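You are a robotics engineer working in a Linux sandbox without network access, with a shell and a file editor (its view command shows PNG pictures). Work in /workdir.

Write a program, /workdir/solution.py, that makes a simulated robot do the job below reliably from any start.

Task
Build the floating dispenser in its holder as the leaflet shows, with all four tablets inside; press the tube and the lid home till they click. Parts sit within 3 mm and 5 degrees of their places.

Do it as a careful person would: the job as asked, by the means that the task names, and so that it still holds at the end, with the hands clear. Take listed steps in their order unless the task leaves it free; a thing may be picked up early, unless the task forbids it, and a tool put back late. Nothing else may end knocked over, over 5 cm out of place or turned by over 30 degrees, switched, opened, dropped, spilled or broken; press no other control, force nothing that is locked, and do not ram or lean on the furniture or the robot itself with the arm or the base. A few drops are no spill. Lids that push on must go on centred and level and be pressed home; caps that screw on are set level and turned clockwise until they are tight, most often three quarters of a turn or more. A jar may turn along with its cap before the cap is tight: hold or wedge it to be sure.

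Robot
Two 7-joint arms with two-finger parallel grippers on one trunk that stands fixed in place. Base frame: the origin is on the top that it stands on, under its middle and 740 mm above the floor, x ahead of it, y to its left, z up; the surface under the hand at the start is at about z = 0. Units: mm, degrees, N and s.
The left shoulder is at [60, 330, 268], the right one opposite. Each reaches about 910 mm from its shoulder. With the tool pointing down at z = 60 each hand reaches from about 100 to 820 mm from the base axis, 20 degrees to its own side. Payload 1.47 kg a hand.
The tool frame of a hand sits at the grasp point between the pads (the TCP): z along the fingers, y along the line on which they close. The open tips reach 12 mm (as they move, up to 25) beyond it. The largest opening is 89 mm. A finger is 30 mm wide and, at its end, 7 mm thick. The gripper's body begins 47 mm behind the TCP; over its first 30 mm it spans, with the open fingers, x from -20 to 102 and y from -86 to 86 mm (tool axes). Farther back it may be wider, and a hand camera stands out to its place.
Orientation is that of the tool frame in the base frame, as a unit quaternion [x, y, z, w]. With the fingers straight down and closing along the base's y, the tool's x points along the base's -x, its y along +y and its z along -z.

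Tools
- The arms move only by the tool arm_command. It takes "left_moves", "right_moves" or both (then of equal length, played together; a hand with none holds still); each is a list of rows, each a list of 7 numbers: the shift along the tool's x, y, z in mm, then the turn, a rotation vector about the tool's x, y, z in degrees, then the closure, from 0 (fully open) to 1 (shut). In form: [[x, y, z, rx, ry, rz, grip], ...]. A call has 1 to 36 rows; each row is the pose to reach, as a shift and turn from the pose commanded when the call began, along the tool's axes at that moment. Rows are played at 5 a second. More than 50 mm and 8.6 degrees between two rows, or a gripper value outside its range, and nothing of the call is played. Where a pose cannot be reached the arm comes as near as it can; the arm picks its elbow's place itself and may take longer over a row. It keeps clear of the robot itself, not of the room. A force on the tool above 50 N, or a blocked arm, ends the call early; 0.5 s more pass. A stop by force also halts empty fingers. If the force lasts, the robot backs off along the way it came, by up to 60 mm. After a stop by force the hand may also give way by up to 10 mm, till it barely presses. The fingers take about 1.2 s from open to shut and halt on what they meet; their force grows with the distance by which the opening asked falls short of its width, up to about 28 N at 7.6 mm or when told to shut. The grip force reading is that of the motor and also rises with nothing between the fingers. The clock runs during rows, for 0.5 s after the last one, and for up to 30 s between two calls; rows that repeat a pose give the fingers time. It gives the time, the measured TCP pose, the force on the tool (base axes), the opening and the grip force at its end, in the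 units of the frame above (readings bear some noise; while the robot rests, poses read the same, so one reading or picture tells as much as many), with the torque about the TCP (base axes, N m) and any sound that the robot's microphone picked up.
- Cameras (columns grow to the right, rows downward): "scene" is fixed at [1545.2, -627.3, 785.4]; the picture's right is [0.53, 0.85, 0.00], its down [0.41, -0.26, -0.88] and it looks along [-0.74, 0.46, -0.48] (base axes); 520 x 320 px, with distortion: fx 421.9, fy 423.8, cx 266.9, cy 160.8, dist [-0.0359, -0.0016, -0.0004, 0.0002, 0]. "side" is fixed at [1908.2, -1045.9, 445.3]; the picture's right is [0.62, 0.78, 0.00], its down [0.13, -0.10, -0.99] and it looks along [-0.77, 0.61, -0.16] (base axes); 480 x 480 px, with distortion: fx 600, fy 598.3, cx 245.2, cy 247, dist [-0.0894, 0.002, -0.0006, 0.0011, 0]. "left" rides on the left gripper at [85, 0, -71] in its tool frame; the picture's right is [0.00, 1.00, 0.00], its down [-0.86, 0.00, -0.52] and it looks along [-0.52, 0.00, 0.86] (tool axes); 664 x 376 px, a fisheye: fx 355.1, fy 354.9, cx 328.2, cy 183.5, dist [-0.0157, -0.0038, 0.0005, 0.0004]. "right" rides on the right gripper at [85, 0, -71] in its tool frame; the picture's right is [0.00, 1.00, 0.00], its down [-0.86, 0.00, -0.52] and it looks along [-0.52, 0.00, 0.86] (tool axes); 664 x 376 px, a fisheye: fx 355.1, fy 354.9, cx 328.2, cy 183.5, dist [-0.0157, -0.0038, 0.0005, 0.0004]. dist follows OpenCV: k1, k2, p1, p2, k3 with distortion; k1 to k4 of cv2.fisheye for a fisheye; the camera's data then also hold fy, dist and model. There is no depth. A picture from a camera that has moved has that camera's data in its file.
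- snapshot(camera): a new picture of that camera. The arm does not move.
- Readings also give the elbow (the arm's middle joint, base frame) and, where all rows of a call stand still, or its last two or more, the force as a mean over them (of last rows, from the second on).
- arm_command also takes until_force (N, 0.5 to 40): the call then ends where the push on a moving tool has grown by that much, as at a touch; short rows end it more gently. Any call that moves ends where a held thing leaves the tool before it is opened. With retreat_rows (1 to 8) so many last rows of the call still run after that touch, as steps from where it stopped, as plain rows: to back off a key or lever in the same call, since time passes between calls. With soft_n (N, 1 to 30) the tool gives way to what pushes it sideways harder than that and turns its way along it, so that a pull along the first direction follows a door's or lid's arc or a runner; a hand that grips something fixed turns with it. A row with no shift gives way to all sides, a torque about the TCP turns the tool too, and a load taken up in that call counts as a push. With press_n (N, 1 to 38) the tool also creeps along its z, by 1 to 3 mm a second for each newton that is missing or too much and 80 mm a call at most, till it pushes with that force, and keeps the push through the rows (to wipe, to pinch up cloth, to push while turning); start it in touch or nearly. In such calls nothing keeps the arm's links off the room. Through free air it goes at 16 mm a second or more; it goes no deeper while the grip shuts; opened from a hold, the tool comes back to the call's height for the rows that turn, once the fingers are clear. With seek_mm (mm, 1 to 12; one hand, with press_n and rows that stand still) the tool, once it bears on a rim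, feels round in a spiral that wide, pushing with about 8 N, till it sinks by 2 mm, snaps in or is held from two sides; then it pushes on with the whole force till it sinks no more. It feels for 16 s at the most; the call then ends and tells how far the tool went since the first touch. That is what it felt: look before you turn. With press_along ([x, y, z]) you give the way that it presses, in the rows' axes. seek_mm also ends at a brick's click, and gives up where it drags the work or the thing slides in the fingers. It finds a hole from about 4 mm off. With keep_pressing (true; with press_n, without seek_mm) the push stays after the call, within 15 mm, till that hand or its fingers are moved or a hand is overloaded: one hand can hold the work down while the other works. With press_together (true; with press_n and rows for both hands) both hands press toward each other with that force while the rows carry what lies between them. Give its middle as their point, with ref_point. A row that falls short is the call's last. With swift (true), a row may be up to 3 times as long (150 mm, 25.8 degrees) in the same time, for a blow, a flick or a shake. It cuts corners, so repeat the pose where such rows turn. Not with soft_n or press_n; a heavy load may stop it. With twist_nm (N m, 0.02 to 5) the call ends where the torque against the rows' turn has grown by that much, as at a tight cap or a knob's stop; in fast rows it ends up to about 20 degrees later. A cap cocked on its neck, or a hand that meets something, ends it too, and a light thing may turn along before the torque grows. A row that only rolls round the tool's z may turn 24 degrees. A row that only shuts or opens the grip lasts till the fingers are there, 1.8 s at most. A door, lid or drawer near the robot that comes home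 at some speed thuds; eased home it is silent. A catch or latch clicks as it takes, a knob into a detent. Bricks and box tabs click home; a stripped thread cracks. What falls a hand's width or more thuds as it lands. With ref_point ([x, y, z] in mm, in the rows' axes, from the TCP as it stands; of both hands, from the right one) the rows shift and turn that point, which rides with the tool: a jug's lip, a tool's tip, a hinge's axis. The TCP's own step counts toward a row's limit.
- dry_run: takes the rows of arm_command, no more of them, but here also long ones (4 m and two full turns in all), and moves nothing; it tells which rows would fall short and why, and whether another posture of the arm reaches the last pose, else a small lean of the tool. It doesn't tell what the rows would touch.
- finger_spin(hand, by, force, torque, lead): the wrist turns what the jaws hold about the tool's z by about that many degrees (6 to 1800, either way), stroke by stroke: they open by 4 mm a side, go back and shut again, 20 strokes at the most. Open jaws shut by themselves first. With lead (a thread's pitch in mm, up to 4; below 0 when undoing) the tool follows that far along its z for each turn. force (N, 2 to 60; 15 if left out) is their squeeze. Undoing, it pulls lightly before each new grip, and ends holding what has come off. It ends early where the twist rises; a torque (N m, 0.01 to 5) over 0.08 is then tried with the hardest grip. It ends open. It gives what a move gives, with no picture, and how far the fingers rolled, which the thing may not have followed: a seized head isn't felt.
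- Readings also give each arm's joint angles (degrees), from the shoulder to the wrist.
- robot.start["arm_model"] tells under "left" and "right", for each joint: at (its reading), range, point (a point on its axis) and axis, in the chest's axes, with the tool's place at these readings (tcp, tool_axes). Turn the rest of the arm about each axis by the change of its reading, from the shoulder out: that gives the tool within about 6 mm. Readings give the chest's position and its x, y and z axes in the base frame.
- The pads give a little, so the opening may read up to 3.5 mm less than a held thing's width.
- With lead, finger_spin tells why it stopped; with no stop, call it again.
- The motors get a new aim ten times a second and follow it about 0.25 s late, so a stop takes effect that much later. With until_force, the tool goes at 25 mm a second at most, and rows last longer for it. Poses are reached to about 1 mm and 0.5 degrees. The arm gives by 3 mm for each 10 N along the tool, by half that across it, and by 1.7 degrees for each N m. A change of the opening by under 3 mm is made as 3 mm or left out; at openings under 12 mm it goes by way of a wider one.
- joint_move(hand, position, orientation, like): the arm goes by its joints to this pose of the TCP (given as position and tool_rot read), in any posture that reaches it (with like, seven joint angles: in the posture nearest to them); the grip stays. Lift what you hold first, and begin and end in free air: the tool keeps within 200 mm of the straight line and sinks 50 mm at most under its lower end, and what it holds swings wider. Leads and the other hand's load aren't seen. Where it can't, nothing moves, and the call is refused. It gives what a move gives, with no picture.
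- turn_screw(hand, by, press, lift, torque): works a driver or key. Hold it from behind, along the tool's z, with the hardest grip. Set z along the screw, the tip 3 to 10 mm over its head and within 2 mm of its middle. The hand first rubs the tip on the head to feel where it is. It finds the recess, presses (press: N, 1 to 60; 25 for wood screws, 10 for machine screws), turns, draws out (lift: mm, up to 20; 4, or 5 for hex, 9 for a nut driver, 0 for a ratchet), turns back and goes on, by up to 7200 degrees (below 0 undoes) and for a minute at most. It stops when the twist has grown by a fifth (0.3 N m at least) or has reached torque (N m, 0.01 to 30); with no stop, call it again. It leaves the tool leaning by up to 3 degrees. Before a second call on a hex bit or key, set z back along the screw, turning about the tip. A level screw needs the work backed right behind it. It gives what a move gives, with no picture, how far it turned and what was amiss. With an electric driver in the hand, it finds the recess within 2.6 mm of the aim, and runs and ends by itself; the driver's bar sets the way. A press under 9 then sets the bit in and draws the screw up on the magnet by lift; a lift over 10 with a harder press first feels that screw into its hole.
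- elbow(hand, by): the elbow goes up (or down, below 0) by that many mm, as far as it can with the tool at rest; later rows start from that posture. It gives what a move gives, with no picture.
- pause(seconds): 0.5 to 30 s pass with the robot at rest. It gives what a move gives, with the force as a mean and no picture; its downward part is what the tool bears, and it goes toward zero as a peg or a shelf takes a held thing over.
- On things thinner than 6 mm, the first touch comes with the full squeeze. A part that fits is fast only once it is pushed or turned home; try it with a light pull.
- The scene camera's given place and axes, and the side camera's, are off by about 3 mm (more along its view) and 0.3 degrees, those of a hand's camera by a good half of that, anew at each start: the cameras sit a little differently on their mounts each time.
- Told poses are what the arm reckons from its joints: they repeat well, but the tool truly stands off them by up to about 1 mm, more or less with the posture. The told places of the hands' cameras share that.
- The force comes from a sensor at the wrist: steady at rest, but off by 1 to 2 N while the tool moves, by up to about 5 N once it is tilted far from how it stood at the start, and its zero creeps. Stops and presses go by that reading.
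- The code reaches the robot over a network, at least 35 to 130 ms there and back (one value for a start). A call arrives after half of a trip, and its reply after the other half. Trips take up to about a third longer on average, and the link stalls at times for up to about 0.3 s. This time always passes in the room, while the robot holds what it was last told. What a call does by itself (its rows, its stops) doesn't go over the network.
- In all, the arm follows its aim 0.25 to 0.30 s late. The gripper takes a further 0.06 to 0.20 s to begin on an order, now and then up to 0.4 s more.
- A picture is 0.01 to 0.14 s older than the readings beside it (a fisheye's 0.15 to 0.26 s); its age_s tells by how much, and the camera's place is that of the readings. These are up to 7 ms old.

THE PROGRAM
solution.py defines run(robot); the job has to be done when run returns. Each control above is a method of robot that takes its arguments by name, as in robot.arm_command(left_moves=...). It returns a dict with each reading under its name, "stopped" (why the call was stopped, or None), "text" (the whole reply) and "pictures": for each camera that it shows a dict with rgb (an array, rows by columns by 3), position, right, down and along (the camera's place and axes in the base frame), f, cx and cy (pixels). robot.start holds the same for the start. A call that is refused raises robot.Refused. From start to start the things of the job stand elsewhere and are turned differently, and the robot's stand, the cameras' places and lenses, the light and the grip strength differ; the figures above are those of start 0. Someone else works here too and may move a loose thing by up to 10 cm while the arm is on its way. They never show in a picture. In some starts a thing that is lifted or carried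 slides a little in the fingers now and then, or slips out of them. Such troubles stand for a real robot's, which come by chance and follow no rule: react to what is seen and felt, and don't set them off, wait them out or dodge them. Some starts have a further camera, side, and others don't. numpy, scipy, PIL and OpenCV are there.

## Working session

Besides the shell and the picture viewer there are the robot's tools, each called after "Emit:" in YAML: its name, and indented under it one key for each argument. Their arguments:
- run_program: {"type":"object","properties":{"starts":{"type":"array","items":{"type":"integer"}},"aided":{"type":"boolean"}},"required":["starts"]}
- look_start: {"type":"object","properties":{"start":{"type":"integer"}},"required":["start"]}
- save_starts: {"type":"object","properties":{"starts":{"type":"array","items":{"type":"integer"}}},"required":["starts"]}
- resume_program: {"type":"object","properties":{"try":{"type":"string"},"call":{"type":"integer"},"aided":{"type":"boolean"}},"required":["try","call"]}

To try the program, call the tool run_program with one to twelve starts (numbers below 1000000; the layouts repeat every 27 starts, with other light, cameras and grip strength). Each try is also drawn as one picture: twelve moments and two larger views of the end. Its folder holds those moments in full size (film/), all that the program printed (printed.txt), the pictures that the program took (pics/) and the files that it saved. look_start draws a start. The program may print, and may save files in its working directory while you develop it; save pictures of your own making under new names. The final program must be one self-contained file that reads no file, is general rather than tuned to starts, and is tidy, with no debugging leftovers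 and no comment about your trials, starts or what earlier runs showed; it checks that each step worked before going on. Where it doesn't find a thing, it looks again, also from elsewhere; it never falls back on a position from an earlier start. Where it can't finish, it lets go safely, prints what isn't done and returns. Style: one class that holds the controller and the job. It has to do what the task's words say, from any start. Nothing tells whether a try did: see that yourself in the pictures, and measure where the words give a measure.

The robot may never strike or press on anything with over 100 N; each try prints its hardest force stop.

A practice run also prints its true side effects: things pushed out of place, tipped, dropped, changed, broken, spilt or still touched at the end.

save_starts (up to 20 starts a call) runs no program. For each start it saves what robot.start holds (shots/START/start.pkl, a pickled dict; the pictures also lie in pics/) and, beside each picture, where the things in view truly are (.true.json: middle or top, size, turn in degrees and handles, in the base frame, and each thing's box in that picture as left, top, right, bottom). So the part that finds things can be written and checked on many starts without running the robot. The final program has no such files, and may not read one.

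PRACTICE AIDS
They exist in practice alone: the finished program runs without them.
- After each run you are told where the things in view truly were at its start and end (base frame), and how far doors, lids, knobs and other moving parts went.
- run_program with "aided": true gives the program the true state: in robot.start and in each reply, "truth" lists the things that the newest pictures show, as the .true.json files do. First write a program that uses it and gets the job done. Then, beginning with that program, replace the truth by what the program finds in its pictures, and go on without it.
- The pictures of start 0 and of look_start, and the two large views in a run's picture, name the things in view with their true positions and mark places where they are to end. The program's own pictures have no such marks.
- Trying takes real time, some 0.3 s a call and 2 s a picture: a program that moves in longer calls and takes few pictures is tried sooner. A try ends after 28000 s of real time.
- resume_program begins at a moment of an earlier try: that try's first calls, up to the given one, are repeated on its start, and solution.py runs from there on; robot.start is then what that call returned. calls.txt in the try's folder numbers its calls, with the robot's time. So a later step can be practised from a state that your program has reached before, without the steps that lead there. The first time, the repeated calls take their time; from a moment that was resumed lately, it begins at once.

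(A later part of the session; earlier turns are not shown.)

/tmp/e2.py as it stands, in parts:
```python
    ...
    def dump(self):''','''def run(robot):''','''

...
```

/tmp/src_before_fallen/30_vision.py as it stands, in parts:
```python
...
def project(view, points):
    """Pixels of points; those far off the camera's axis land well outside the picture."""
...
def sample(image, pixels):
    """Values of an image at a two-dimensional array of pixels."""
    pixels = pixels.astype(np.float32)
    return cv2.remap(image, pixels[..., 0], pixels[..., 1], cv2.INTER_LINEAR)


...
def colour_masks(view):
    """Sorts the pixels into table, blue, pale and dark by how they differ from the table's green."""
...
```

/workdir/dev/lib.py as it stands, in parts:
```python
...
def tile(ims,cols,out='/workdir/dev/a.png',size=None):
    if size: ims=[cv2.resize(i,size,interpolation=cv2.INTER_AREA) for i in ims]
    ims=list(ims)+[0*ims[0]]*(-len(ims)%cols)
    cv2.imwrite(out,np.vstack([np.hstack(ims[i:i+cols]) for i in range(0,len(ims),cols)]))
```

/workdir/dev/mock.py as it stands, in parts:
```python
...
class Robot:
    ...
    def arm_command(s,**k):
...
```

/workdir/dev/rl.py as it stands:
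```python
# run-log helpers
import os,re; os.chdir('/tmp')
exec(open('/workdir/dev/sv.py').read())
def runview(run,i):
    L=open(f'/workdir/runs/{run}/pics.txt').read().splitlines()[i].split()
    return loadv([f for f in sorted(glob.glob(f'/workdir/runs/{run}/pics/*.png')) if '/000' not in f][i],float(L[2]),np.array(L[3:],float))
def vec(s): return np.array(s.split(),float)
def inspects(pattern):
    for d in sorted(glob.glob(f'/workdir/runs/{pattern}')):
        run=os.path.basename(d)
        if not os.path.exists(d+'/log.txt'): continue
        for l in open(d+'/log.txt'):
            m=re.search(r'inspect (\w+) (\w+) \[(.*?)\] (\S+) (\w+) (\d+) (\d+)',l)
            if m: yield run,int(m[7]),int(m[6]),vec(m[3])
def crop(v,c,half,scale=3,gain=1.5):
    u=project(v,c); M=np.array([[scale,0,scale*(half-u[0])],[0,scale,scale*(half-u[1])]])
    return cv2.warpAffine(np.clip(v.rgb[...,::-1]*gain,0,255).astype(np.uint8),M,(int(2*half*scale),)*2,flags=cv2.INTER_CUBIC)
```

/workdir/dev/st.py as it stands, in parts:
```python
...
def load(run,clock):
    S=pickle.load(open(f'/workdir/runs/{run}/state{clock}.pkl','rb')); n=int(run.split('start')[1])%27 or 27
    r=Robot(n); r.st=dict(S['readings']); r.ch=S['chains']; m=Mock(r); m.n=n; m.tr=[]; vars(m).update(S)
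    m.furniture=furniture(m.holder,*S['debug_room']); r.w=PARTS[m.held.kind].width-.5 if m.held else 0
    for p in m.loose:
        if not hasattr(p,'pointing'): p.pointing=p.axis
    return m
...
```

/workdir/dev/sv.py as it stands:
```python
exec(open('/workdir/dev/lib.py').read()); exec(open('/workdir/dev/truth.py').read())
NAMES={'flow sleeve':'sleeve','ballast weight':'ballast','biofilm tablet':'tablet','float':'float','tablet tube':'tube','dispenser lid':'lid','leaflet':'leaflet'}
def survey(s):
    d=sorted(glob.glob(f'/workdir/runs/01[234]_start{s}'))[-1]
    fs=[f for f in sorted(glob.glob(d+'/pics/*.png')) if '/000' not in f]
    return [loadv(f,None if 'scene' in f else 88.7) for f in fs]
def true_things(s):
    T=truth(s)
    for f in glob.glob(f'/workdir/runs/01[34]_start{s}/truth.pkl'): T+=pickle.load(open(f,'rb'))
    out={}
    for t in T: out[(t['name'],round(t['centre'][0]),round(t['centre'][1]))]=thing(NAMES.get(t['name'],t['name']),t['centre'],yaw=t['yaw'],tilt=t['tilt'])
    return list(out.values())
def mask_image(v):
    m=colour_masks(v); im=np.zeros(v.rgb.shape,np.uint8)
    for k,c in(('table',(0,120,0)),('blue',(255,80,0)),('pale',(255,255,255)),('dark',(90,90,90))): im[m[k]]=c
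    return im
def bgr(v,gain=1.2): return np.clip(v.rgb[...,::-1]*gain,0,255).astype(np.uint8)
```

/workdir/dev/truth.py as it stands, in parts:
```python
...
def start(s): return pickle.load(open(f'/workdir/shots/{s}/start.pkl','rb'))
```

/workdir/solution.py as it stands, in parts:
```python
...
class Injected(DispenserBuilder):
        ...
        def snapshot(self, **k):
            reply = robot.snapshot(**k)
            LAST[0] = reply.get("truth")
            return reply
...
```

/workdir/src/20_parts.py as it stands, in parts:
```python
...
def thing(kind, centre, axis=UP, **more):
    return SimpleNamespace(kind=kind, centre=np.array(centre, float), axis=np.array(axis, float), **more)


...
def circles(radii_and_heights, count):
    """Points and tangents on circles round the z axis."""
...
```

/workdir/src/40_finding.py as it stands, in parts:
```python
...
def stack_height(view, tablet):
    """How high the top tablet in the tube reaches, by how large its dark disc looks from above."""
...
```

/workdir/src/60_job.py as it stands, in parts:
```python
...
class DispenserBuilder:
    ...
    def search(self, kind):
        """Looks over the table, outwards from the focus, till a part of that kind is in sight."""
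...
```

View /workdir/dev/a.png

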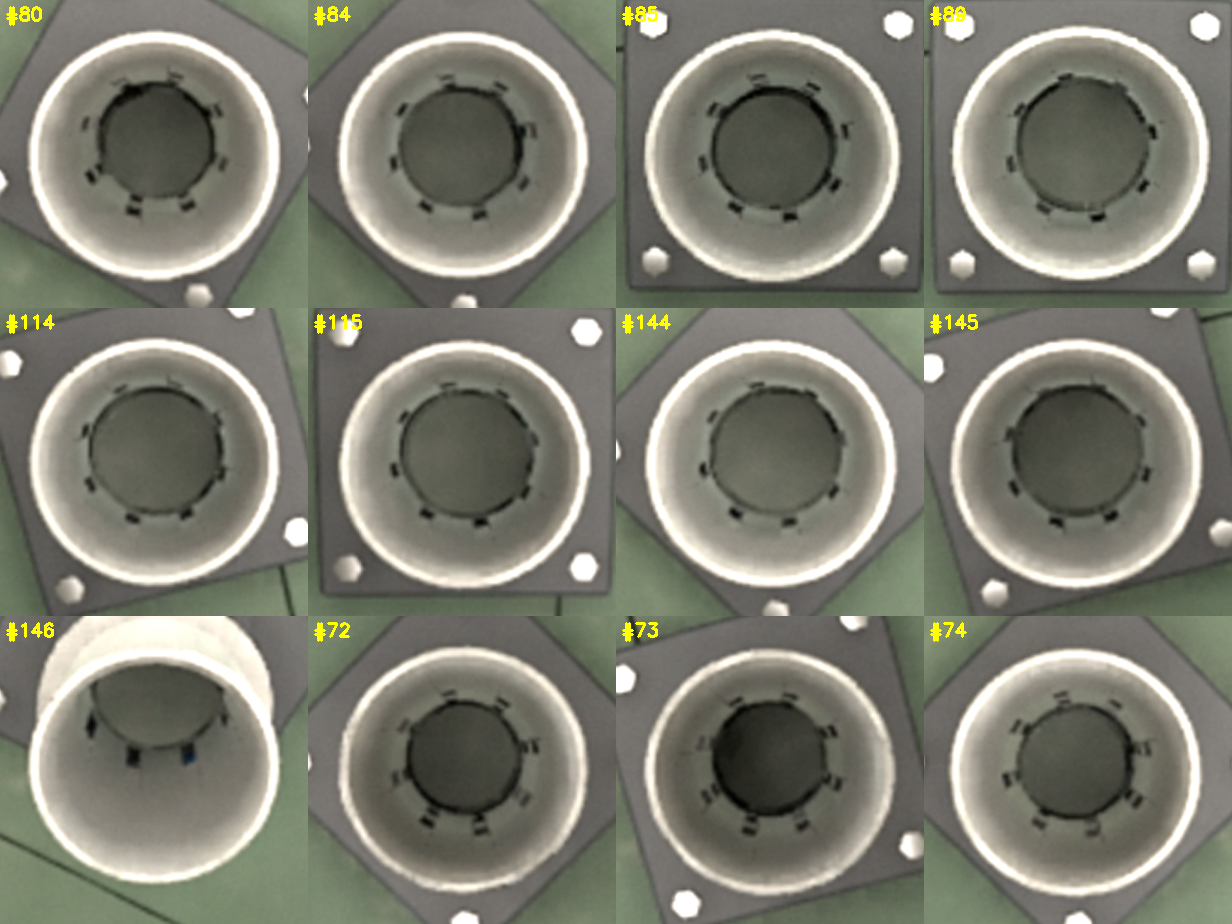

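```bash
cd /workdir && cat > /tmp/ds.py <<'E'
exec(open('/workdir/dev/rl.py').read())
import pickle
out=[]
for d in sorted(glob.glob('/workdir/runs/0[2-4]*')):
    run=os.path.basename(d)
    if run[:3]<'027' or not os.path.exists(d+'/log.txt') or not os.path.exists(d+'/pics.txt'): continue
    if run[:3] in('028','029','030','032','035','036','037','038','039','041','042'): continue
    for l in open(d+'/log.txt'):
        m=re.search(r'inspect (\w+) tube \[(.*?)\] (\S+) tablet (\d+) (\d+) (True|False) (\S+)',l)
        if m:
            try: v=runview(run,int(m[5]))
            except Exception as e: print(run,e); continue
            c=vec(m[2]); n=int(m[4])-3
            u=np.round(project(v,np.array([c[0],c[1],155.]))).astype(int)
            colour_masks(v)
            out.append(dict(run=run,i=int(m[5]),c=c,n=n,ok=m[6]=='True',old=float(m[7]),
              v=SimpleNamespace(**{**vars(v),'rgb':v.rgb.astype(np.uint8),'smooth':v.smooth.astype(np.float16),'masks':{k:(x.astype(np.float16) if x.dtype!=bool else x) for k,x in v.masks.items()}})))
pickle.dump(out,open('/tmp/stack.pkl','wb')); print(len(out))
E
python /tmp/ds.py; ls -la /tmp/stack.pkl
```

```text
309
-rw-r--r-- 1 agent agent 1388953665 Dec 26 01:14 /tmp/stack.pkl
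```

```bash
cd /workdir && cat > /tmp/t2.py <<'E'
exec(open('/workdir/dev/rl.py').read())
import pickle
D=pickle.load(open('/tmp/stack.pkl','rb'))
small=[]
for d in D:
    v=d['v']; v.masks={'light':v.masks['light'].astype(np.float32)}; del v.smooth
    off=v.pos-[*d['c'][:2],155]; d['lean']=np.degrees(np.arctan2(np.hypot(*off[:2]),off[2]))
pickle.dump(D,open('/tmp/stack.pkl','wb'))
L=np.array([d['lean'] for d in D]); O=np.array([d['old'] for d in D])
print(np.histogram(L,[0,3,5,8,12,20,30]))
for d in D:
    if d['lean']>8 or d['old']>6 or d['old']<-6: print(d['run'],d['i'],d['n'],d['ok'],round(d['lean']),d['old'],end=' | ')
E
python /tmp/t2.py; ls -la /tmp/stack.pkl
```

```text
(array([305,   2,   0,   0,   2,   0]), array([ 0,  3,  5,  8, 12, 20, 30]))
027_start142 35 2 True 2 7.3 | 027_start142 36 2 True 2 7.55 | 027_start144 44 3 True 3 7.3 | 027_start145 32 1 False 2 12.55 | 027_start145 33 1 False 2 7.3 | 027_start145 34 1 False 17 32.05 | 031_start162 35 1 True 2 6.3 | 033_start158 34 1 True 2 6.05 | 033_start161 45 3 True 2 6.05 | 033_start164 36 1 True 2 6.05 | 033_start168 31 1 False 2 13.05 | 033_start168 32 1 False 2 12.55 | 033_start168 33 1 False 2 24.55 | 033_start168 39 1 True 2 7.3 | 034_start1 69 3 False 1 -16.2 | 034_start1 70 3 False 2 -16.2 | 034_start1 71 3 False 1 -16.7 | 040_start19 115 3 False 2 -20.2 | 040_start19 116 3 False 2 -18.95 | 040_start19 117 3 False 2 -20.2 | 040_start7 74 1 False 1 7.55 | 040_start7 75 1 False 1 19.05 | 040_start7 76 1 False 1 27.8 | 040_start7 91 2 True 2 -7.45 | 040_start7 95 3 True 3 -8.7 | 040_start7 100 3 False 1 -19.2 | 040_start7 104 4 False 1 -11.45 | 040_start7 105 4 False 1 -13.95 | 040_start7 106 4 False 1 -12.2 | 040_start8 73 1 False 3 25.8 | 040_start8 74 1 False 3 16.05 | 040_start8 75 1 False 2 28.55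 | 040_start8 93 3 False 2 -12.7 | 040_start8 94 3 False 2 -13.7 | 040_start8 95 3 False 2 -13.95 | 043_start10 111 3 True 2 17.05 | 043_start10 119 4 True 2 16.8 | 043_start12 130 2 False 2 -12.2 | 043_start12 134 3 True 2 21.8 | 043_start12 135 3 True 2 22.8 | 043_start12 139 4 True 2 25.55 | 043_start12 140 4 True 2 18.8 | 043_start2 83 2 False 2 -11.2 | 043_start2 84 2 False 1 -15.2 | 043_start2 85 2 False 1 -11.2 | 043_start3 72 2 False 2 -11.7 | 043_start3 73 2 False 2 -12.7 | 043_start3 74 2 False 2 -9.2 | 043_start3 80 1 True 3 8.55 | 043_start3 114 4 False 2 -12.45 | 043_start3 115 4 False 2 -11.2 | 043_start3 116 4 False 2 -12.95 | 043_start3 144 4 False 2 -12.95 | 043_start3 145 4 False 2 -13.2 | 043_start3 146 4 True 17 1.8 | 043_start4 89 2 False 3 -11.7 | 043_start4 90 2 False 2 -9.7 | 043_start4 91 2 False 2 -10.2 | 043_start4 113 4 True 2 9.8 | 043_start4 117 4 True 2 10.05 | 043_start9 86 2 False 2 -14.45 | 043_start9 87 2 False 3 -13.2 | 043_start9 88 2 False 2 -13.7 | -rw-r--r-- 1 agent agent 540247444 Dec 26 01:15 /tmp/stack.pkl
```

```bash
cd /workdir && cat > /tmp/t3.py <<'E'
exec(open('/workdir/dev/rl.py').read())
import pickle
D=pickle.load(open('/tmp/stack.pkl','rb'))
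bad={'040_start7','043_start12','043_start10'}
def truen(d):
    if d['lean']>8 or d['run'] in bad or (d['run']=='043_start4' and d['n']==4): return None
    return d['n'] if d['ok'] else d['n']-1
def report(f):
    for n in range(5):
        v=np.array([f(d) for d in D if truen(d)==n])
        print(n,34+16*n,len(v),np.percentile(v,[0,2,10,50,90,98,100]).round(1))
def cur(d): return stack_height(d['v'],thing('tablet',[*d['c'][:2],0]))
report(cur)
def rings(d,radius=18.0):
    v=d['v']; heights=np.arange(10.0,135.0)
    r=circles([(radius,h) for h in heights],72)[0]+[*d['c'][:2],0]
    return heights,sample(v.masks['light'],project(v,r).reshape(len(heights),72,2))
def est(d,sig=2,pct=50,smooth=1):
    heights,light=rings(d)
    light=ndimage.gaussian_filter1d(light,smooth,axis=1,mode='wrap')
    edge=heights[ndimage.gaussian_filter1d(light,sig,axis=0,order=1).argmax(0)]
    return np.percentile(edge+np.roll(edge,36),pct)/2+2.3
for kw in (dict(pct=30),dict(pct=15),dict(sig=3,smooth=2),dict(sig=4,smooth=3)):
    print(kw); report(lambda d: est(d,**kw))
def circ(d,sig=2):
    heights,light=rings(d)
    g=ndimage.gaussian_filter1d(light,sig,axis=0,order=1); g=np.clip(g,0,None); g=g/(g.max(0)+1e-6)
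    ang=np.linspace(0,2*np.pi,72,endpoint=False); best=(-1,0)
    for a in np.arange(-24,25,2):
      for b in np.arange(-24,25,2):
        if a*a+b*b>24*24: continue
        idx=np.clip(np.round(np.arange(len(heights))[:,None]+a*np.cos(ang)+b*np.sin(ang)).astype(int),0,len(heights)-1)
        s=g[idx,np.arange(72)].mean(1)
        if s.max()>best[0]: best=(s.max(),heights[s.argmax()])
    return best[1]+2.3
print('circ'); report(circ)
E
python /tmp/t3.py
```

```text
0 34 20 [47.8 47.8 48.  49.3 74.7 77.4 78.3]
1 50 61 [46.3 47.7 49.3 52.6 56.  56.8 58.8]
2 66 70 [61.6 61.9 62.3 65.3 68.1 72.3 73.3]
3 82 66 [78.3 78.3 78.8 80.9 84.9 87.7 89.3]
4 98 63 [ 93.3  93.4  94.4  96.3 100.4 102.7 102.8]
{'pct': 30}
0 34 20 [46.4 46.6 46.8 48.4 53.5 54.2 54.3]
1 50 61 [45.3 45.9 46.9 50.4 53.8 55.2 56. ]
2 66 70 [59.3 59.4 60.8 63.3 66.3 68.5 70.3]
3 82 66 [77.  77.1 77.9 79.8 82.  85.  85.8]
4 98 63 [90.3 91.3 93.3 95.3 97.1 97.9 99.4]
{'pct': 15}
0 34 20 [45.8 45.8 45.8 47.6 51.8 51.8 51.8]
1 50 61 [44.3 44.9 45.8 48.3 51.3 52.7 52.8]
2 66 70 [58.3 58.8 59.3 61.8 64.8 65.6 65.8]
3 82 66 [75.3 75.8 76.8 78.8 80.3 81.5 84.3]
4 98 63 [88.3 89.  91.4 94.8 96.3 97.2 97.3]
{'sig': 3, 'smooth': 2}
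0 34 20 [46.8 46.8 47.  49.2 82.4 88.3 89.8]
1 50 61 [45.6 46.  48.3 52.3 56.6 59.1 59.6]
2 66 70 [60.6 61.9 62.8 65.9 70.  72.7 74.3]
3 82 66 [77.8 77.8 78.3 81.2 86.4 92.2 93. ]
4 98 63 [ 92.6  93.4  94.4  97.8 102.8 104.8 105. ]
{'sig': 4, 'smooth': 3}
0 34 20 [45.3 45.5 46.2 47.8 84.8 89.9 90.3]
1 50 61 [45.3 46.  48.3 52.6 56.  58.1 61. ]
2 66 70 [60.8 61.9 63.3 66.3 69.8 72.7 73.8]
3 82 66 [77.  77.3 77.9 80.6 87.3 93.3 96.8]
4 98 63 [ 92.8  93.6  95.1  98.3 103.8 105.2 105.3]
circ
0 34 20 [46.3 46.3 46.3 48.3 52.4 53.3 53.3]
1 50 61 [45.3 46.3 48.3 51.3 54.3 55.3 56.3]
2 66 70 [60.3 61.7 62.3 64.3 67.4 71.2 73.3]
3 82 66 [77.3 77.3 78.3 80.3 82.3 85.  86.3]
4 98 63 [ 92.3  92.5  94.3  96.3  98.1  99.8 101.3]
```

```bash
cd /workdir && grep -n "tablet\|heard" runs/040_start7/log.txt | cut -c1-200 | sed -n 1,60p | tail -42; echo; grep -n "tablet\|heard" runs/043_start4/log.txt | cut -c1-200 | tail -22
```

```text
103: 575.9  . grip tablet 0.0 20.5 [-0.01 -0.23  0.42]
104: 579.4 s  setback: the fingers closed to 0.0 mm, which is no tablet
106: 591.3  . locate tablet [351.04 -18.78   8.  ] [-0.07  0.1   0.  ] 0.0 0.0 0.73 0.96 True [0.46 0.4 ] 0.0 84
107: 598.3  . grip tablet 35.5 25.0 [-0.54  0.18  0.34]
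108: 599.7  . held tablet [-0.31  0.02 24.05] [0.09 0.02 0.44] 0.02 0.61 35.5 85
109: 602.9  . held tablet [-0.07  0.1  24.13] [0.24 0.08 0.08] 0.21 0.68 35.1 86
110: 610.0  . down tablet [-0.04 -0.08 -0.06] [0.  0.3 0.7] True
111: 612.5  . heard : thud
112: 615.8  . inspect right tube [499.05 -19.54  92.53] 0.67 tablet 4 87 True 4.55 [0.46]
113: 615.8 s  the tablet is in
114: 618.1  . locate tablet [ 410.42 -176.54    8.  ] [-0.12  0.26  0.  ] 0.0 0.0 0.71 0.96 True [0.46 0.39] 0.0 88
115: 625.2  . grip tablet 35.5 26.2 [ 0.18 -0.16  0.34]
116: 626.6  . held tablet [-0.11  0.11 23.51] [-0.3   0.11 -0.09] 0.2 0.62 35.5 89
117: 630.0  . held tablet [-0.03  0.14 23.95] [0.08 0.04 0.44] 0.75 0.7 35.5 90
118: 637.2  . down tablet [0.49 0.3  0.04] [-0.4  0.1  1. ] True
119: 639.9  . heard : thud
120: 642.4  . inspect right tube [499.69 -20.28  92.62] 0.92 tablet 5 91 True -7.45 [0.48]
121: 642.4 s  the tablet is in
122: 652.7  . inspect left tube [500.13 -19.42  92.67] 0.6 tablet 5 92 True 3.55 [0.49]
123: 654.8  . locate tablet [672.6   33.72   8.  ] [0.79 0.62 0.  ] 0.0 0.0 0.74 0.96 True [0.46 0.41] 0.0 93
124: 661.9  . grip tablet 35.5 26.3 [ 0.1  -0.82  0.84]
125: 663.5  . held tablet [-0.82  0.12 22.68] [-0.54  0.12 -1.43] 0.65 0.68 35.5 94
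126: 666.8  . heard : thud
127: 666.8  . dropped tablet 38.75 0
129: 669.9 s  setback: the tablet slipped out of the fingers
130: 673.4  . inspect left tube [501.   -18.81  92.49] 0.51 tablet 6 95 True -8.7 [0.48]
131: 673.4 s  the tablet is in
132: 677.3  . locate tablet [738.73 -77.65   8.  ] [1.11 0.39 0.  ] 0.0 0.0 0.89 0.96 True [0.43 0.42] 0.0 96
133: 692.0  . locate tablet [738.42 -78.68   8.  ] [-0.4   0.14  0.  ] 0.0 0.0 0.66 0.96 True [0.48 0.43] 0.0 97
134: 699.1  . grip tablet 35.5 26.1 [ 0.04 -0.16  0.53]
135: 700.5  . held tablet [-3.65 -0.   22.86] [-0.29 -0.    0.3 ] -12.88 0.82 35.5 98
136: 702.4  . held tablet [-3.73 -0.02 23.28] [-0.07 -0.02  0.43] -12.81 0.79 35.5 99
137: 707.2  . put tablet True [ 0.25 -0.09 -0.73] 0.0
138: 713.9  . inspect right tube [499.37 -19.27  92.41] 0.7 tablet 6 100 False -19.2 [0.51]
139: 716.4  . locate tablet [ 625.69 -199.94    8.  ] [-0.16  0.02  0.  ] 0.0 0.0 0.69 0.96 True [0.46 1.  ] 1.0 101
140: 723.2  . grip tablet 35.1 26.4 [-0.19  0.04 -0.06]
141: 724.7  . held tablet [-0.55  0.43 23.18] [-0.52  0.43 -0.02] 0.4 0.7 35.1 102
142: 728.3  . held tablet [-0.49  0.15 23.24] [ 0.06 -0.28  0.06] 0.29 0.63 35.1 103
143: 735.4  . down tablet [ 0.57 -0.08 -0.06] [-0.2 -0.2  1. ] True
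144: 740.6  . inspect right tube [499.89 -19.94  92.53] 0.65 tablet 7 104 False -11.45 [0.43]
145: 742.8  . inspect right tube [499.72 -19.44  92.88] 0.57 tablet 7 105 False -13.95 [0.44]
146: 746.6  . inspect right tube [499.32 -19.51  92.62] 0.66 tablet 7 106 False -12.2 [0.43]

130: 723.1  . held tablet [ 0.43  0.39 22.93] [-0.5   0.08  0.42] 0.56 0.77 35.2 100
131: 730.3  . down tablet [ 0.4  -0.67  0.14] [-0.3 -1.1  1.5] True
132: 732.7  . heard : thud
133: 736.5  . inspect left tube [280.53  51.37  92.52] 0.5 tablet 5 101 True 1.3 [0.49]
134: 736.5 s  the tablet is in
135: 749.7  . inspect right tube [281.42  50.26  92.7 ] 0.69 tablet 5 102 True -1.7 [0.45]
136: 754.7  . locate tablet [167.15  75.86   8.  ] [0.71 0.06 0.  ] 0.0 0.0 0.76 0.96 True [0.44 0.46] 0.0 103
137: 761.7  . grip tablet 35.6 28.2 [0.25 0.34 0.94]
138: 763.1  . held tablet [-0.14  0.25 24.08] [-0.41  0.25 -0.12] 0.68 0.76 35.6 104
139: 766.3  . held tablet [ 0.56 -0.26 24.15] [ 0.7  -0.51  0.07] 0.81 0.75 35.6 105
140: 773.6  . down tablet [-0.14  0.33  0.04] [ 0.2 -0.3  1.1] True
141: 780.6  . inspect right tube [281.15  50.19  92.7 ] 0.66 tablet 6 106 True 2.55 [0.42]
142: 780.6 s  the tablet is in
143: 795.5  . locate tablet [387.91  25.74   8.  ] [-0.18  0.11  0.  ] 0.0 0.0 0.8 0.96 True [0.44 0.44] 0.0 110
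144: 802.8  . grip tablet 35.6 27.9 [-0.11 -0.24 -0.16]
145: 804.2  . held tablet [-0.6   0.19 23.19] [-0.64  0.19  0.08] 0.04 0.7 35.6 111
146: 808.2  . held tablet [-0.55  0.36 23.43] [0.05 0.17 0.25] 0.8 0.72 35.6 112
147: 815.4  . down tablet [0.11 0.49 0.34] [-0.6 -0.1  0.8] True
148: 824.7  . inspect right tube [280.68  49.98  92.52] 0.74 tablet 7 113 True 9.8 [0.42]
149: 824.7 s  the tablet is in
155: 864.5  . inspect left tube [280.64  51.31  92.63] 0.5 tablet 7 117 True 10.05 [0.45]
194:1085.1  . heard : snap
```

```bash
cd /workdir && cat runs/0{22,23,27,31,33,34,40,43}*/log.txt | grep "down tablet" | python -c "
import sys,re,numpy as np
R=[]
for l in sys.stdin:
    a,b=re.findall(r'\[(.*?)\]',l); R.append([*map(float,a.split()),*map(float,b.split())])
R=np.array(R); print(len(R)); f=np.hypot(R[:,3],R[:,4]); o=np.hypot(R[:,0],R[:,1])
for n,v in (('lat force',f),('lat off',o),('dz',R[:,2]),('fz',R[:,5])): print(n,np.percentile(v,[0,10,50,90,98,100]).round(2))
"; cat dev/inject.py
```

```text
270
lat force [0.   0.14 0.42 0.78 0.97 1.14]
lat off [0.07 0.24 0.54 0.94 1.26 1.44]
dz [-0.96 -0.26  0.14  0.54  0.96  1.34]
fz [-0.3  0.2  0.7  1.1  1.3  1.8]


class Injected(DispenserBuilder):
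    def insert(self, hand):
        index = len(self.built)
        if index in self.plan:
            self.plan.remove(index)
            self.setbacks = 0
            kind, yaw = self.held.kind, self.insertion_yaw(hand)
            seat = self.seat(hand, kind)
            over = seat.centre + UP * (self.mouth() - foot_of(seat) + 30)
            way = unit((self.pose(hand)[0] - over) * [1, 1, 0])
            r, speed = self.rng.uniform(*OFFSETS), self.rng.choice([0, 0, 12, 25])
            pos, rot = self.holding_pose(over + way * (r + 1.5 * speed), yaw)
            self.travel(hand, pos, rot)
            held, self.held = self.held, None
            self.opening[hand] = PARTS[kind].width + 10
            self.play(hand, [(pos - way * speed * k, rot) for k in (1, 2, 3, 3)])
            print(f"{self.readings['clock']:6.1f} s  dropped {kind} r={r:.0f} v={speed * 5}")
            self.debug("dropped", kind, r, speed)
            self.straight(hand, self.pose(hand)[0] + 30 * UP)
            self.held = held
            self.set_fingers(hand, 0.0)
        super().insert(hand)

    def search_holder(self, kind):
        part = super().search_holder(kind)
        for t in LAST[0] or []:
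            if kind in t["name"].replace("tablet tube", "tube") and np.linalg.norm(np.array(t.get("middle", t.get("centre")))[:2] - self.holder[:2]) < 200:
                self.debug("truth", {k: v for k, v in t.items() if k not in ("box", "size", "handles")})
        return part

    def note(self, text):
        print(f"{self.readings['clock']:6.1f} s  {text}", file=LOG, flush=True)
        if text.startswith("setback"):
            self.dump()


MOST_SETBACKS = LIMIT
LAST = [None]


def run(robot):
    class Spy:
        def __getattr__(self, name):
            return getattr(robot, name)

        def snapshot(self, **k):
            reply = robot.snapshot(**k)
            LAST[0] = reply.get("truth")
            return reply
    b = Injected(Spy())
    b.rng = np.random.default_rng(int(abs(robot.start["pictures"]["left"]["rgb"].astype(int).sum())))
    b.plan = list(KINDS)
    b.run()
```

```bash
cd /workdir && cat > /tmp/t1.py <<'E'
exec(open('/workdir/dev/rl.py').read())
ims=[]
for run,i,c in [('040_start7',k,[499.7,-19.6,155]) for k in (87,91,92,95,100,104)]+[('043_start4',k,[280.7,50.2,155]) for k in (106,113,117)]:
    v=runview(run,i); im=crop(v,np.array(c,float),70,2.2,1.6); cv2.putText(im,f'{run[4:]} #{i}',(5,20),0,.6,(0,255,255),2); ims.append(im)
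for run,i in (('043_start10',111),('043_start10',119),('043_start12',134)):
    for l in open(f'/workdir/runs/{run}/log.txt'):
        m=re.search(r'inspect (\w+) tube \[(.*?)\] (\S+) tablet (\d+) (\d+) ',l)
        if m and int(m[5])==i: c=vec(m[2]); c[2]=155
    v=runview(run,i); im=crop(v,c,70,2.2,1.6); cv2.putText(im,f'{run[4:]} #{i}',(5,20),0,.6,(0,255,255),2); ims.append(im)
tile(ims,4)
E
python /tmp/t1.py
```

```text
(no output)
```

View /workdir/dev/a.png

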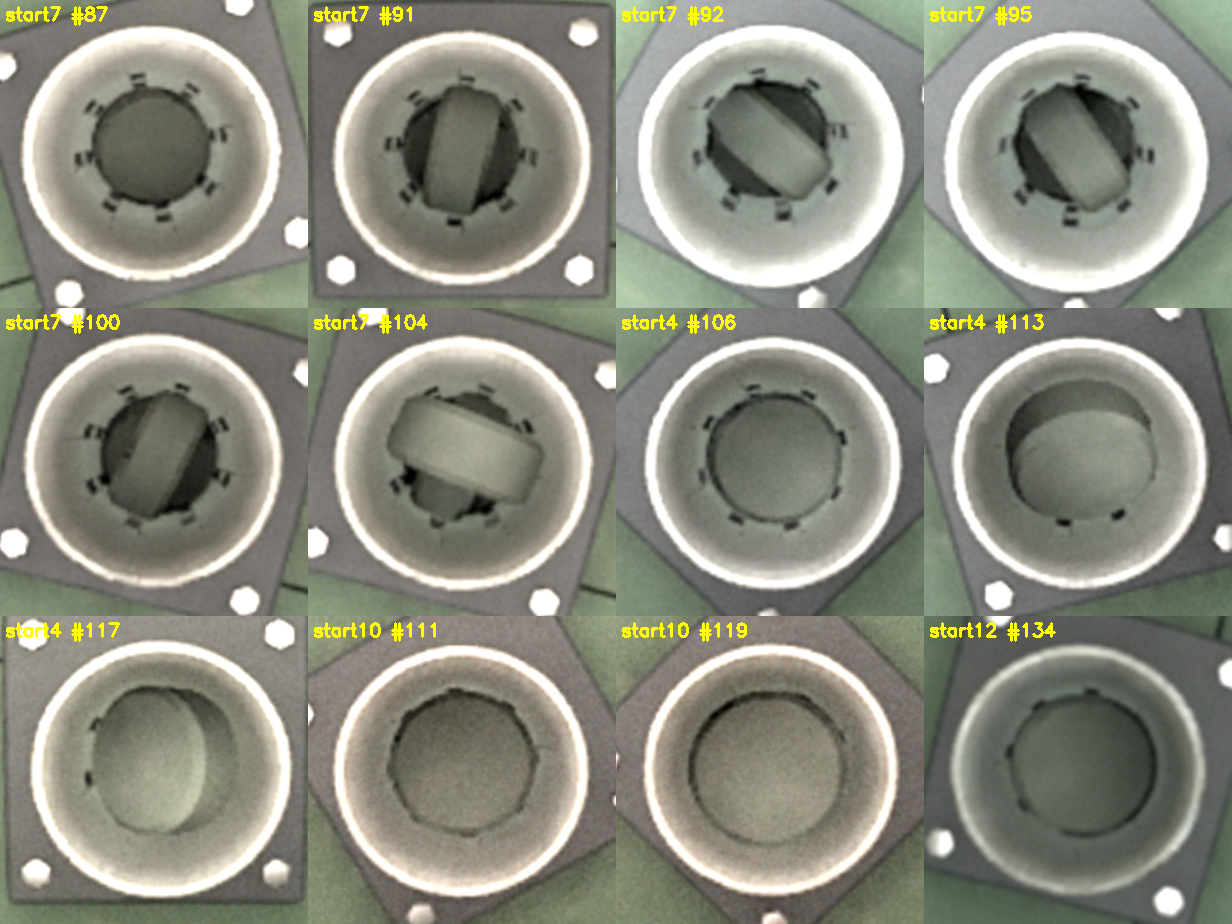

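```bash
cd /workdir && awk '$0 ~ /6(2[6-9]|3[0-9]|4[0-3])\.[0-9]/' runs/040_start7/calls.txt | cut -c1-200 | head -20; head -3 runs/040_start7/calls.txt | cut -c1-200;  awk '$0 ~ /8(0[6-9]|1[0-9]|2[0-5])\.[0-9]/' runs/043_start4/calls.txt | cut -c1-200 | head -20
```

```text
372 626.6 s arm_command
373 626.7 s snapshot
374 628.2 s arm_command
375 630.0 s arm_command
376 630.1 s snapshot
377 631.4 s arm_command
378 632.4 s arm_command
379 633.4 s arm_command
380 634.4 s arm_command
381 635.5 s arm_command
382 637.2 s arm_command
383 638.2 s arm_command
384 639.9 s arm_command
385 641.1 s arm_command
386 642.4 s arm_command
387 642.4 s snapshot
1 1.0 s arm_command
2 2.1 s arm_command
3 3.6 s joint_move
488 807.3 s arm_command
489 808.2 s joint_move
490 808.3 s snapshot
491 809.6 s arm_command
492 810.6 s arm_command
493 811.6 s arm_command
494 812.6 s arm_command
495 813.7 s arm_command
496 815.4 s arm_command
497 816.4 s arm_command
498 818.1 s arm_command
499 819.3 s arm_command
500 820.3 s joint_move
501 823.6 s arm_command
502 824.7 s joint_move
503 824.8 s snapshot
```

```bash
cd /workdir && cat > dev/rel.py <<'E'
import numpy as np
def run(robot):
    hand = HAND
    def mv(rows): return robot.arm_command(**{hand + "_moves": rows})
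    g = 1 - 44 / 89
    print(robot.start[hand + "_position"], robot.start[hand + "_gripper_width"], robot.start[hand + "_wrist_force"], robot.start[hand + "_torque"])
    if VARIANT == "pause": robot.pause(seconds=0.53)
    r = mv([[0, 0, 0, 0, 0, 0, g]] * 3)
    print(r["text"].partition("heard")[2][:20], r[hand + "_gripper_width"])
    mv([[-85 * k / 3, 0, -70, 0, 0, 0, g] if k else [0, 0, -35, 0, 0, 0, g] for k in (0, 0.01, 1, 2, 3, 3)])
    t = robot.snapshot(camera=hand).get("truth")
    print([(x["centre"], x["tilt"]) for x in t if "biofilm" in x["name"] and x["centre"][2] > 30])
E
(echo 'HAND,VARIANT="right","same"'; cat dev/rel.py) > solution.py
```

```text
(no output)
```

Emit:
resume_program:
  try: "040_start7"
  call: 383
  aided: true

```text
start 7: the program ran to its end; ended at 642 s after 3 calls; force stops 0; side effects: none; picture: runs/044_start7/film.png
truly, at the start (base frame, mm): flow sleeve middle [478.0, 115.0, 29.0], turned 83.0 degrees; ballast weight middle [286.0, -80.0, 7.0], turned -10.0 degrees; biofilm tablet middle [738.0, -78.0, 8.0], turned 157.0 degrees; biofilm tablet middle [364.0, -22.0, 8.0], turned 163.0 degrees; biofilm tablet middle [400.0, -200.0, 8.0], turned 113.0 degrees; biofilm tablet middle [673.0, 33.0, 8.0], turned 80.0 degrees; float middle [268.0, 158.0, 19.0], turned 56.0 degrees; tablet tube middle [595.0, -194.0, 27.0], turned 150.0 degrees; dispenser lid middle [623.0, 113.0, 9.0], turned 33.0 degrees; leaflet middle [592.0, 342.0, 133.0], turned 1.0 degrees
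truly, at the end (base frame, mm): flow sleeve middle [500.0, -19.0, 41.0], turned 95.0 degrees; ballast weight middle [499.0, -20.0, 23.0], turned -135.0 degrees; biofilm tablet middle [738.0, -78.0, 8.0], turned 157.0 degrees; biofilm tablet middle [500.0, -20.0, 42.0], turned 155.0 degrees; biofilm tablet middle [500.0, -20.0, 68.0], turned 78.0 degrees; biofilm tablet middle [673.0, 33.0, 8.0], turned 80.0 degrees; float middle [268.0, 158.0, 19.0], turned 56.0 degrees; tablet tube middle [500.0, -19.0, 93.0], turned -140.0 degrees; dispenser lid middle [623.0, 113.0, 9.0], turned 33.0 degrees; leaflet middle [592.0, 342.0, 133.0], turned 1.0 degrees
[499.1, -19.2, 181.3] 35.5 [0.1, 0.0, -0.3] [0.0, 0.02, 0.01]
: thud 44.5
[([500.0, -20.0, 42.0], 0), ([500.0, -20.0, 68.0], 90)]
```

```bash
cd /workdir && (echo 'HAND,VARIANT="right","pause"'; cat dev/rel.py) > solution.py
```

```text
(no output)
```

Emit:
resume_program:
  try: "040_start7"
  call: 383
  aided: true

```text
start 7: the program ran to its end; ended at 643 s after 4 calls; force stops 0; side effects: none; picture: runs/045_start7/film.png
truly, at the start (base frame, mm): flow sleeve middle [478.0, 115.0, 29.0], turned 83.0 degrees; ballast weight middle [286.0, -80.0, 7.0], turned -10.0 degrees; biofilm tablet middle [738.0, -78.0, 8.0], turned 157.0 degrees; biofilm tablet middle [364.0, -22.0, 8.0], turned 163.0 degrees; biofilm tablet middle [400.0, -200.0, 8.0], turned 113.0 degrees; biofilm tablet middle [673.0, 33.0, 8.0], turned 80.0 degrees; float middle [268.0, 158.0, 19.0], turned 56.0 degrees; tablet tube middle [595.0, -194.0, 27.0], turned 150.0 degrees; dispenser lid middle [623.0, 113.0, 9.0], turned 33.0 degrees; leaflet middle [592.0, 342.0, 133.0], turned 1.0 degrees
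truly, at the end (base frame, mm): flow sleeve middle [500.0, -19.0, 41.0], turned 95.0 degrees; biofilm tablet middle [738.0, -78.0, 8.0], turned 157.0 degrees; biofilm tablet middle [500.0, -21.0, 42.0], turned 155.0 degrees; biofilm tablet middle [499.0, -20.0, 68.0], turned 83.0 degrees; biofilm tablet middle [673.0, 33.0, 8.0], turned 80.0 degrees; float middle [268.0, 158.0, 19.0], turned 56.0 degrees; tablet tube middle [500.0, -19.0, 93.0], turned -140.0 degrees; dispenser lid middle [623.0, 113.0, 9.0], turned 33.0 degrees; leaflet middle [592.0, 342.0, 133.0], turned 1.0 degrees
[499.1, -19.2, 181.3] 35.5 [0.1, 0.0, -0.3] [0.0, 0.02, 0.01]
: thud 44.5
[([500.0, -21.0, 42.0], 0), ([499.0, -20.0, 68.0], 90)]
```

```bash
cd /workdir && cat > dev/rel.py <<'E'
import numpy as np
from scipy.spatial.transform import Rotation
def run(robot):
    hand = HAND
    def mv(rows): return robot.arm_command(**{hand + "_moves": rows})
    G = lambda w: 1 - w / 89
    print("tool y", Rotation.from_quat(robot.start[hand + "_tool_rot"]).as_matrix()[:, 1].round(2))
    for rows in STEPS:
        r = mv([[*row[:3], 0, 0, 0, G(row[3])] for row in rows])
        print(r["text"].partition("heard")[2][:8], r[hand + "_gripper_width"], r[hand + "_grasp_force"], r[hand + "_wrist_force"], end=" | ")
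    g = G(STEPS[-1][-1][3])
    mv([[-85 * k / 3, 0, -70, 0, 0, 0, g] if k else [0, 0, -35, 0, 0, 0, g] for k in (0, 0.01, 1, 2, 3, 3)])
    t = robot.snapshot(camera=hand).get("truth")
    print([(x["centre"], x["tilt"]) for x in t if "biofilm" in x["name"] and x["centre"][2] > 30])
E
(echo 'HAND,STEPS="right",[[(0,0,0,33)]*3,[(0,0,0,38)]*3]'; cat dev/rel.py) > solution.py
```

```text
(no output)
```

Emit:
resume_program:
  try: "040_start7"
  call: 383
  aided: true

```text
start 7: the program ran to its end; ended at 643 s after 4 calls; force stops 0; side effects: none; picture: runs/046_start7/film.png
truly, at the start (base frame, mm): flow sleeve middle [478.0, 115.0, 29.0], turned 83.0 degrees; ballast weight middle [286.0, -80.0, 7.0], turned -10.0 degrees; biofilm tablet middle [738.0, -78.0, 8.0], turned 157.0 degrees; biofilm tablet middle [364.0, -22.0, 8.0], turned 163.0 degrees; biofilm tablet middle [400.0, -200.0, 8.0], turned 113.0 degrees; biofilm tablet middle [673.0, 33.0, 8.0], turned 80.0 degrees; float middle [268.0, 158.0, 19.0], turned 56.0 degrees; tablet tube middle [595.0, -194.0, 27.0], turned 150.0 degrees; dispenser lid middle [623.0, 113.0, 9.0], turned 33.0 degrees; leaflet middle [592.0, 342.0, 133.0], turned 1.0 degrees
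truly, at the end (base frame, mm): flow sleeve middle [500.0, -19.0, 41.0], turned 95.0 degrees; biofilm tablet middle [738.0, -78.0, 8.0], turned 157.0 degrees; biofilm tablet middle [500.0, -20.0, 42.0], turned 155.0 degrees; biofilm tablet middle [502.0, -19.0, 69.0], turned 93.0 degrees; biofilm tablet middle [673.0, 33.0, 8.0], turned 80.0 degrees; float middle [268.0, 158.0, 19.0], turned 56.0 degrees; tablet tube middle [500.0, -19.0, 93.0], turned -140.0 degrees; dispenser lid middle [623.0, 113.0, 9.0], turned 33.0 degrees; leaflet middle [592.0, 342.0, 133.0], turned 1.0 degrees
tool y [1. 0. 0.]
 35.5 26.1 [0.2, 0.1, -0.3] | : thud 38.2 0.1 [0.2, -0.1, -0.1] | [([500.0, -20.0, 42.0], 0), ([502.0, -19.0, 69.0], 86)]
```

```bash
cd /workdir && (echo 'HAND,STEPS="right",[[(0,1.0,0,0)]*2,[(0,0,0,44)]*3]'; cat dev/rel.py) > solution.py; cat > /tmp/t1.py <<'E'
import cv2,glob,numpy as np
ims=[]
for f in [glob.glob('/workdir/runs/046_start7/pics/*right.png')[-1], '/workdir/runs/040_start7/pics/'+sorted(x.split('/')[-1] for x in glob.glob('/workdir/runs/040_start7/pics/*.png') if '/000' not in x)[90]]:
    print(f); ims.append(np.clip(cv2.imread(f)*1.4,0,255).astype(np.uint8))
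cv2.imwrite('/workdir/dev/a.png',np.hstack(ims))
E
ls runs/046_start7/pics; python /tmp/t1.py
```

```text
436_right.json
436_right.png
/workdir/runs/046_start7/pics/436_right.png
/workdir/runs/040_start7/pics/423_right.png
```

Emit:
resume_program:
  try: "040_start7"
  call: 383
  aided: true

```text
start 7: the program ran to its end; ended at 643 s after 4 calls; force stops 0; side effects: none; picture: runs/047_start7/film.png
truly, at the start (base frame, mm): flow sleeve middle [478.0, 115.0, 29.0], turned 83.0 degrees; ballast weight middle [286.0, -80.0, 7.0], turned -10.0 degrees; biofilm tablet middle [738.0, -78.0, 8.0], turned 157.0 degrees; biofilm tablet middle [364.0, -22.0, 8.0], turned 163.0 degrees; biofilm tablet middle [400.0, -200.0, 8.0], turned 113.0 degrees; biofilm tablet middle [673.0, 33.0, 8.0], turned 80.0 degrees; float middle [268.0, 158.0, 19.0], turned 56.0 degrees; tablet tube middle [595.0, -194.0, 27.0], turned 150.0 degrees; dispenser lid middle [623.0, 113.0, 9.0], turned 33.0 degrees; leaflet middle [592.0, 342.0, 133.0], turned 1.0 degrees
truly, at the end (base frame, mm): flow sleeve middle [500.0, -19.0, 41.0], turned 95.0 degrees; biofilm tablet middle [738.0, -78.0, 8.0], turned 157.0 degrees; biofilm tablet middle [501.0, -20.0, 42.0], turned 155.0 degrees; biofilm tablet middle [502.0, -19.0, 58.0], turned 151.0 degrees; biofilm tablet middle [673.0, 33.0, 8.0], turned 80.0 degrees; float middle [268.0, 158.0, 19.0], turned 56.0 degrees; tablet tube middle [500.0, -19.0, 93.0], turned -140.0 degrees; dispenser lid middle [623.0, 113.0, 9.0], turned 33.0 degrees; leaflet middle [592.0, 342.0, 133.0], turned 1.0 degrees
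tool y [1. 0. 0.]
 35.5 25.8 [0.3, 0.2, -0.3] | : thud 44.5 0.1 [0.3, 0.0, 0.1] | [([501.0, -20.0, 42.0], 0), ([502.0, -19.0, 58.0], 0)]
```

View /workdir/dev/a.png

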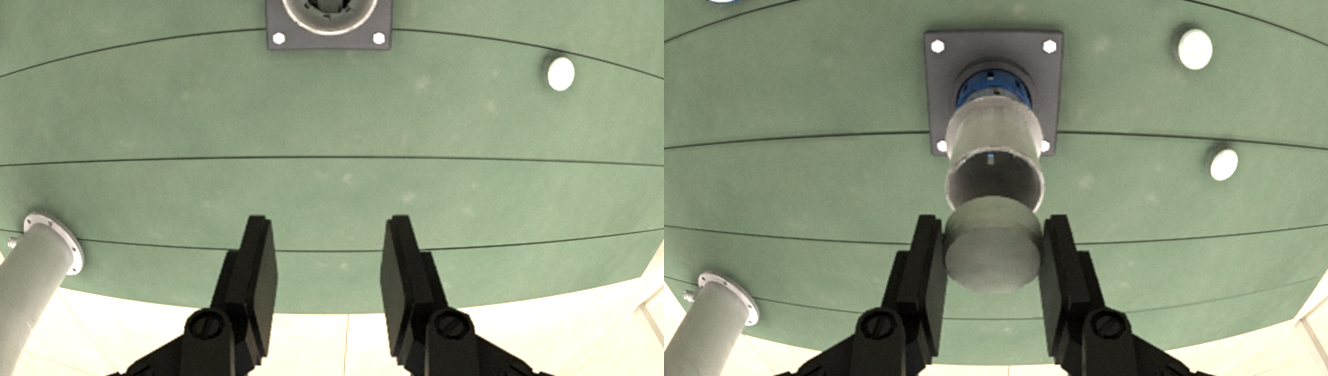

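```bash
cd /workdir && python - <<'E'
s=open('dev/rel.py').read()
s=s.replace('r[hand + "_wrist_force"], end','r[hand + "_wrist_force"], r[hand + "_position"], end')
open('dev/rel.py','w').write(s)
E
(echo 'HAND,STEPS="right",[[(0,-1.0,0,0)]*2,[(0,0,0,44)]*3]'; cat dev/rel.py) > solution.py
```

```text
(no output)
```

Emit:
resume_program:
  try: "040_start7"
  call: 383
  aided: true

```text
start 7: the program ran to its end; ended at 643 s after 4 calls; force stops 0; side effects: none; picture: runs/048_start7/film.png
truly, at the start (base frame, mm): flow sleeve middle [478.0, 115.0, 29.0], turned 83.0 degrees; ballast weight middle [286.0, -80.0, 7.0], turned -10.0 degrees; biofilm tablet middle [738.0, -78.0, 8.0], turned 157.0 degrees; biofilm tablet middle [364.0, -22.0, 8.0], turned 163.0 degrees; biofilm tablet middle [400.0, -200.0, 8.0], turned 113.0 degrees; biofilm tablet middle [673.0, 33.0, 8.0], turned 80.0 degrees; float middle [268.0, 158.0, 19.0], turned 56.0 degrees; tablet tube middle [595.0, -194.0, 27.0], turned 150.0 degrees; dispenser lid middle [623.0, 113.0, 9.0], turned 33.0 degrees; leaflet middle [592.0, 342.0, 133.0], turned 1.0 degrees
truly, at the end (base frame, mm): flow sleeve middle [500.0, -19.0, 41.0], turned 95.0 degrees; biofilm tablet middle [738.0, -78.0, 8.0], turned 157.0 degrees; biofilm tablet middle [500.0, -20.0, 42.0], turned 155.0 degrees; biofilm tablet middle [498.0, -19.0, 58.0], turned 150.0 degrees; biofilm tablet middle [673.0, 33.0, 8.0], turned 80.0 degrees; float middle [268.0, 158.0, 19.0], turned 56.0 degrees; tablet tube middle [500.0, -19.0, 93.0], turned -140.0 degrees; dispenser lid middle [623.0, 113.0, 9.0], turned 33.0 degrees; leaflet middle [592.0, 342.0, 133.0], turned 1.0 degrees
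tool y [1. 0. 0.]
 35.5 25.8 [0.4, 0.2, -0.3] [497.9, -18.8, 181.0] | : thud 44.5 0.1 [0.4, 0.0, 0.0] [497.9, -18.8, 181.0] | [([500.0, -20.0, 42.0], 0), ([498.0, -19.0, 58.0], 0)]
```

```bash
cd /workdir && cat > dev/rel2.py <<'E'
import numpy as np, time
def run(robot):
    other = "left" if HAND == "right" else "right"
    r = robot.arm_command(**{HAND + "_moves": [[0, 0, 0, 0, 0, 0, 1 - 44 / 89]], other + "_moves": [[0, 0, -3, 0, 0, 0, 1 - robot.start[other + "_gripper_width"] / 89]]})
    print(robot.start["clock"], r["clock"], r[HAND + "_gripper_width"])
    time.sleep(WAIT)
    for _ in range(7):
        r = robot.snapshot(camera=HAND)
        print(r.get("clock"), r.get(HAND + "_gripper_width"), [(x["centre"], x["tilt"]) for x in r["truth"] if "biofilm" in x["name"] and x["centre"][2] > 45])
E
(echo 'HAND,WAIT="right",0'; cat dev/rel2.py) > solution.py
```

```text
(no output)
```

Emit:
resume_program:
  try: "040_start7"
  call: 383
  aided: true

```text
start 7: the program ran to its end; ended at 640 s after 8 calls; force stops 0; side effects: none; picture: runs/049_start7/film.png
truly, at the start (base frame, mm): flow sleeve middle [478.0, 115.0, 29.0], turned 83.0 degrees; ballast weight middle [286.0, -80.0, 7.0], turned -10.0 degrees; biofilm tablet middle [738.0, -78.0, 8.0], turned 157.0 degrees; biofilm tablet middle [364.0, -22.0, 8.0], turned 163.0 degrees; biofilm tablet middle [400.0, -200.0, 8.0], turned 113.0 degrees; biofilm tablet middle [673.0, 33.0, 8.0], turned 80.0 degrees; float middle [268.0, 158.0, 19.0], turned 56.0 degrees; tablet tube middle [595.0, -194.0, 27.0], turned 150.0 degrees; dispenser lid middle [623.0, 113.0, 9.0], turned 33.0 degrees; leaflet middle [592.0, 342.0, 133.0], turned 1.0 degrees
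truly, at the end (base frame, mm): flow sleeve middle [500.0, -19.0, 41.0], turned 95.0 degrees; biofilm tablet middle [738.0, -78.0, 8.0], turned 157.0 degrees; biofilm tablet middle [500.0, -20.0, 42.0], turned 155.0 degrees; biofilm tablet middle [498.0, -19.0, 69.0], turned 126.0 degrees; biofilm tablet middle [673.0, 33.0, 8.0], turned 80.0 degrees; float middle [268.0, 158.0, 19.0], turned 56.0 degrees; tablet tube middle [500.0, -19.0, 93.0], turned -140.0 degrees; dispenser lid middle [623.0, 113.0, 9.0], turned 33.0 degrees; leaflet middle [592.0, 342.0, 133.0], turned 1.0 degrees
638.2 639.6 44.5
None None [([498.0, -19.0, 69.0], 69)]
None None [([498.0, -19.0, 69.0], 69)]
None None [([498.0, -19.0, 69.0], 69)]
None None [([498.0, -19.0, 69.0], 69)]
None None [([498.0, -19.0, 69.0], 69)]
None None [([498.0, -19.0, 69.0], 69)]
None None [([498.0, -19.0, 69.0], 69)]
```

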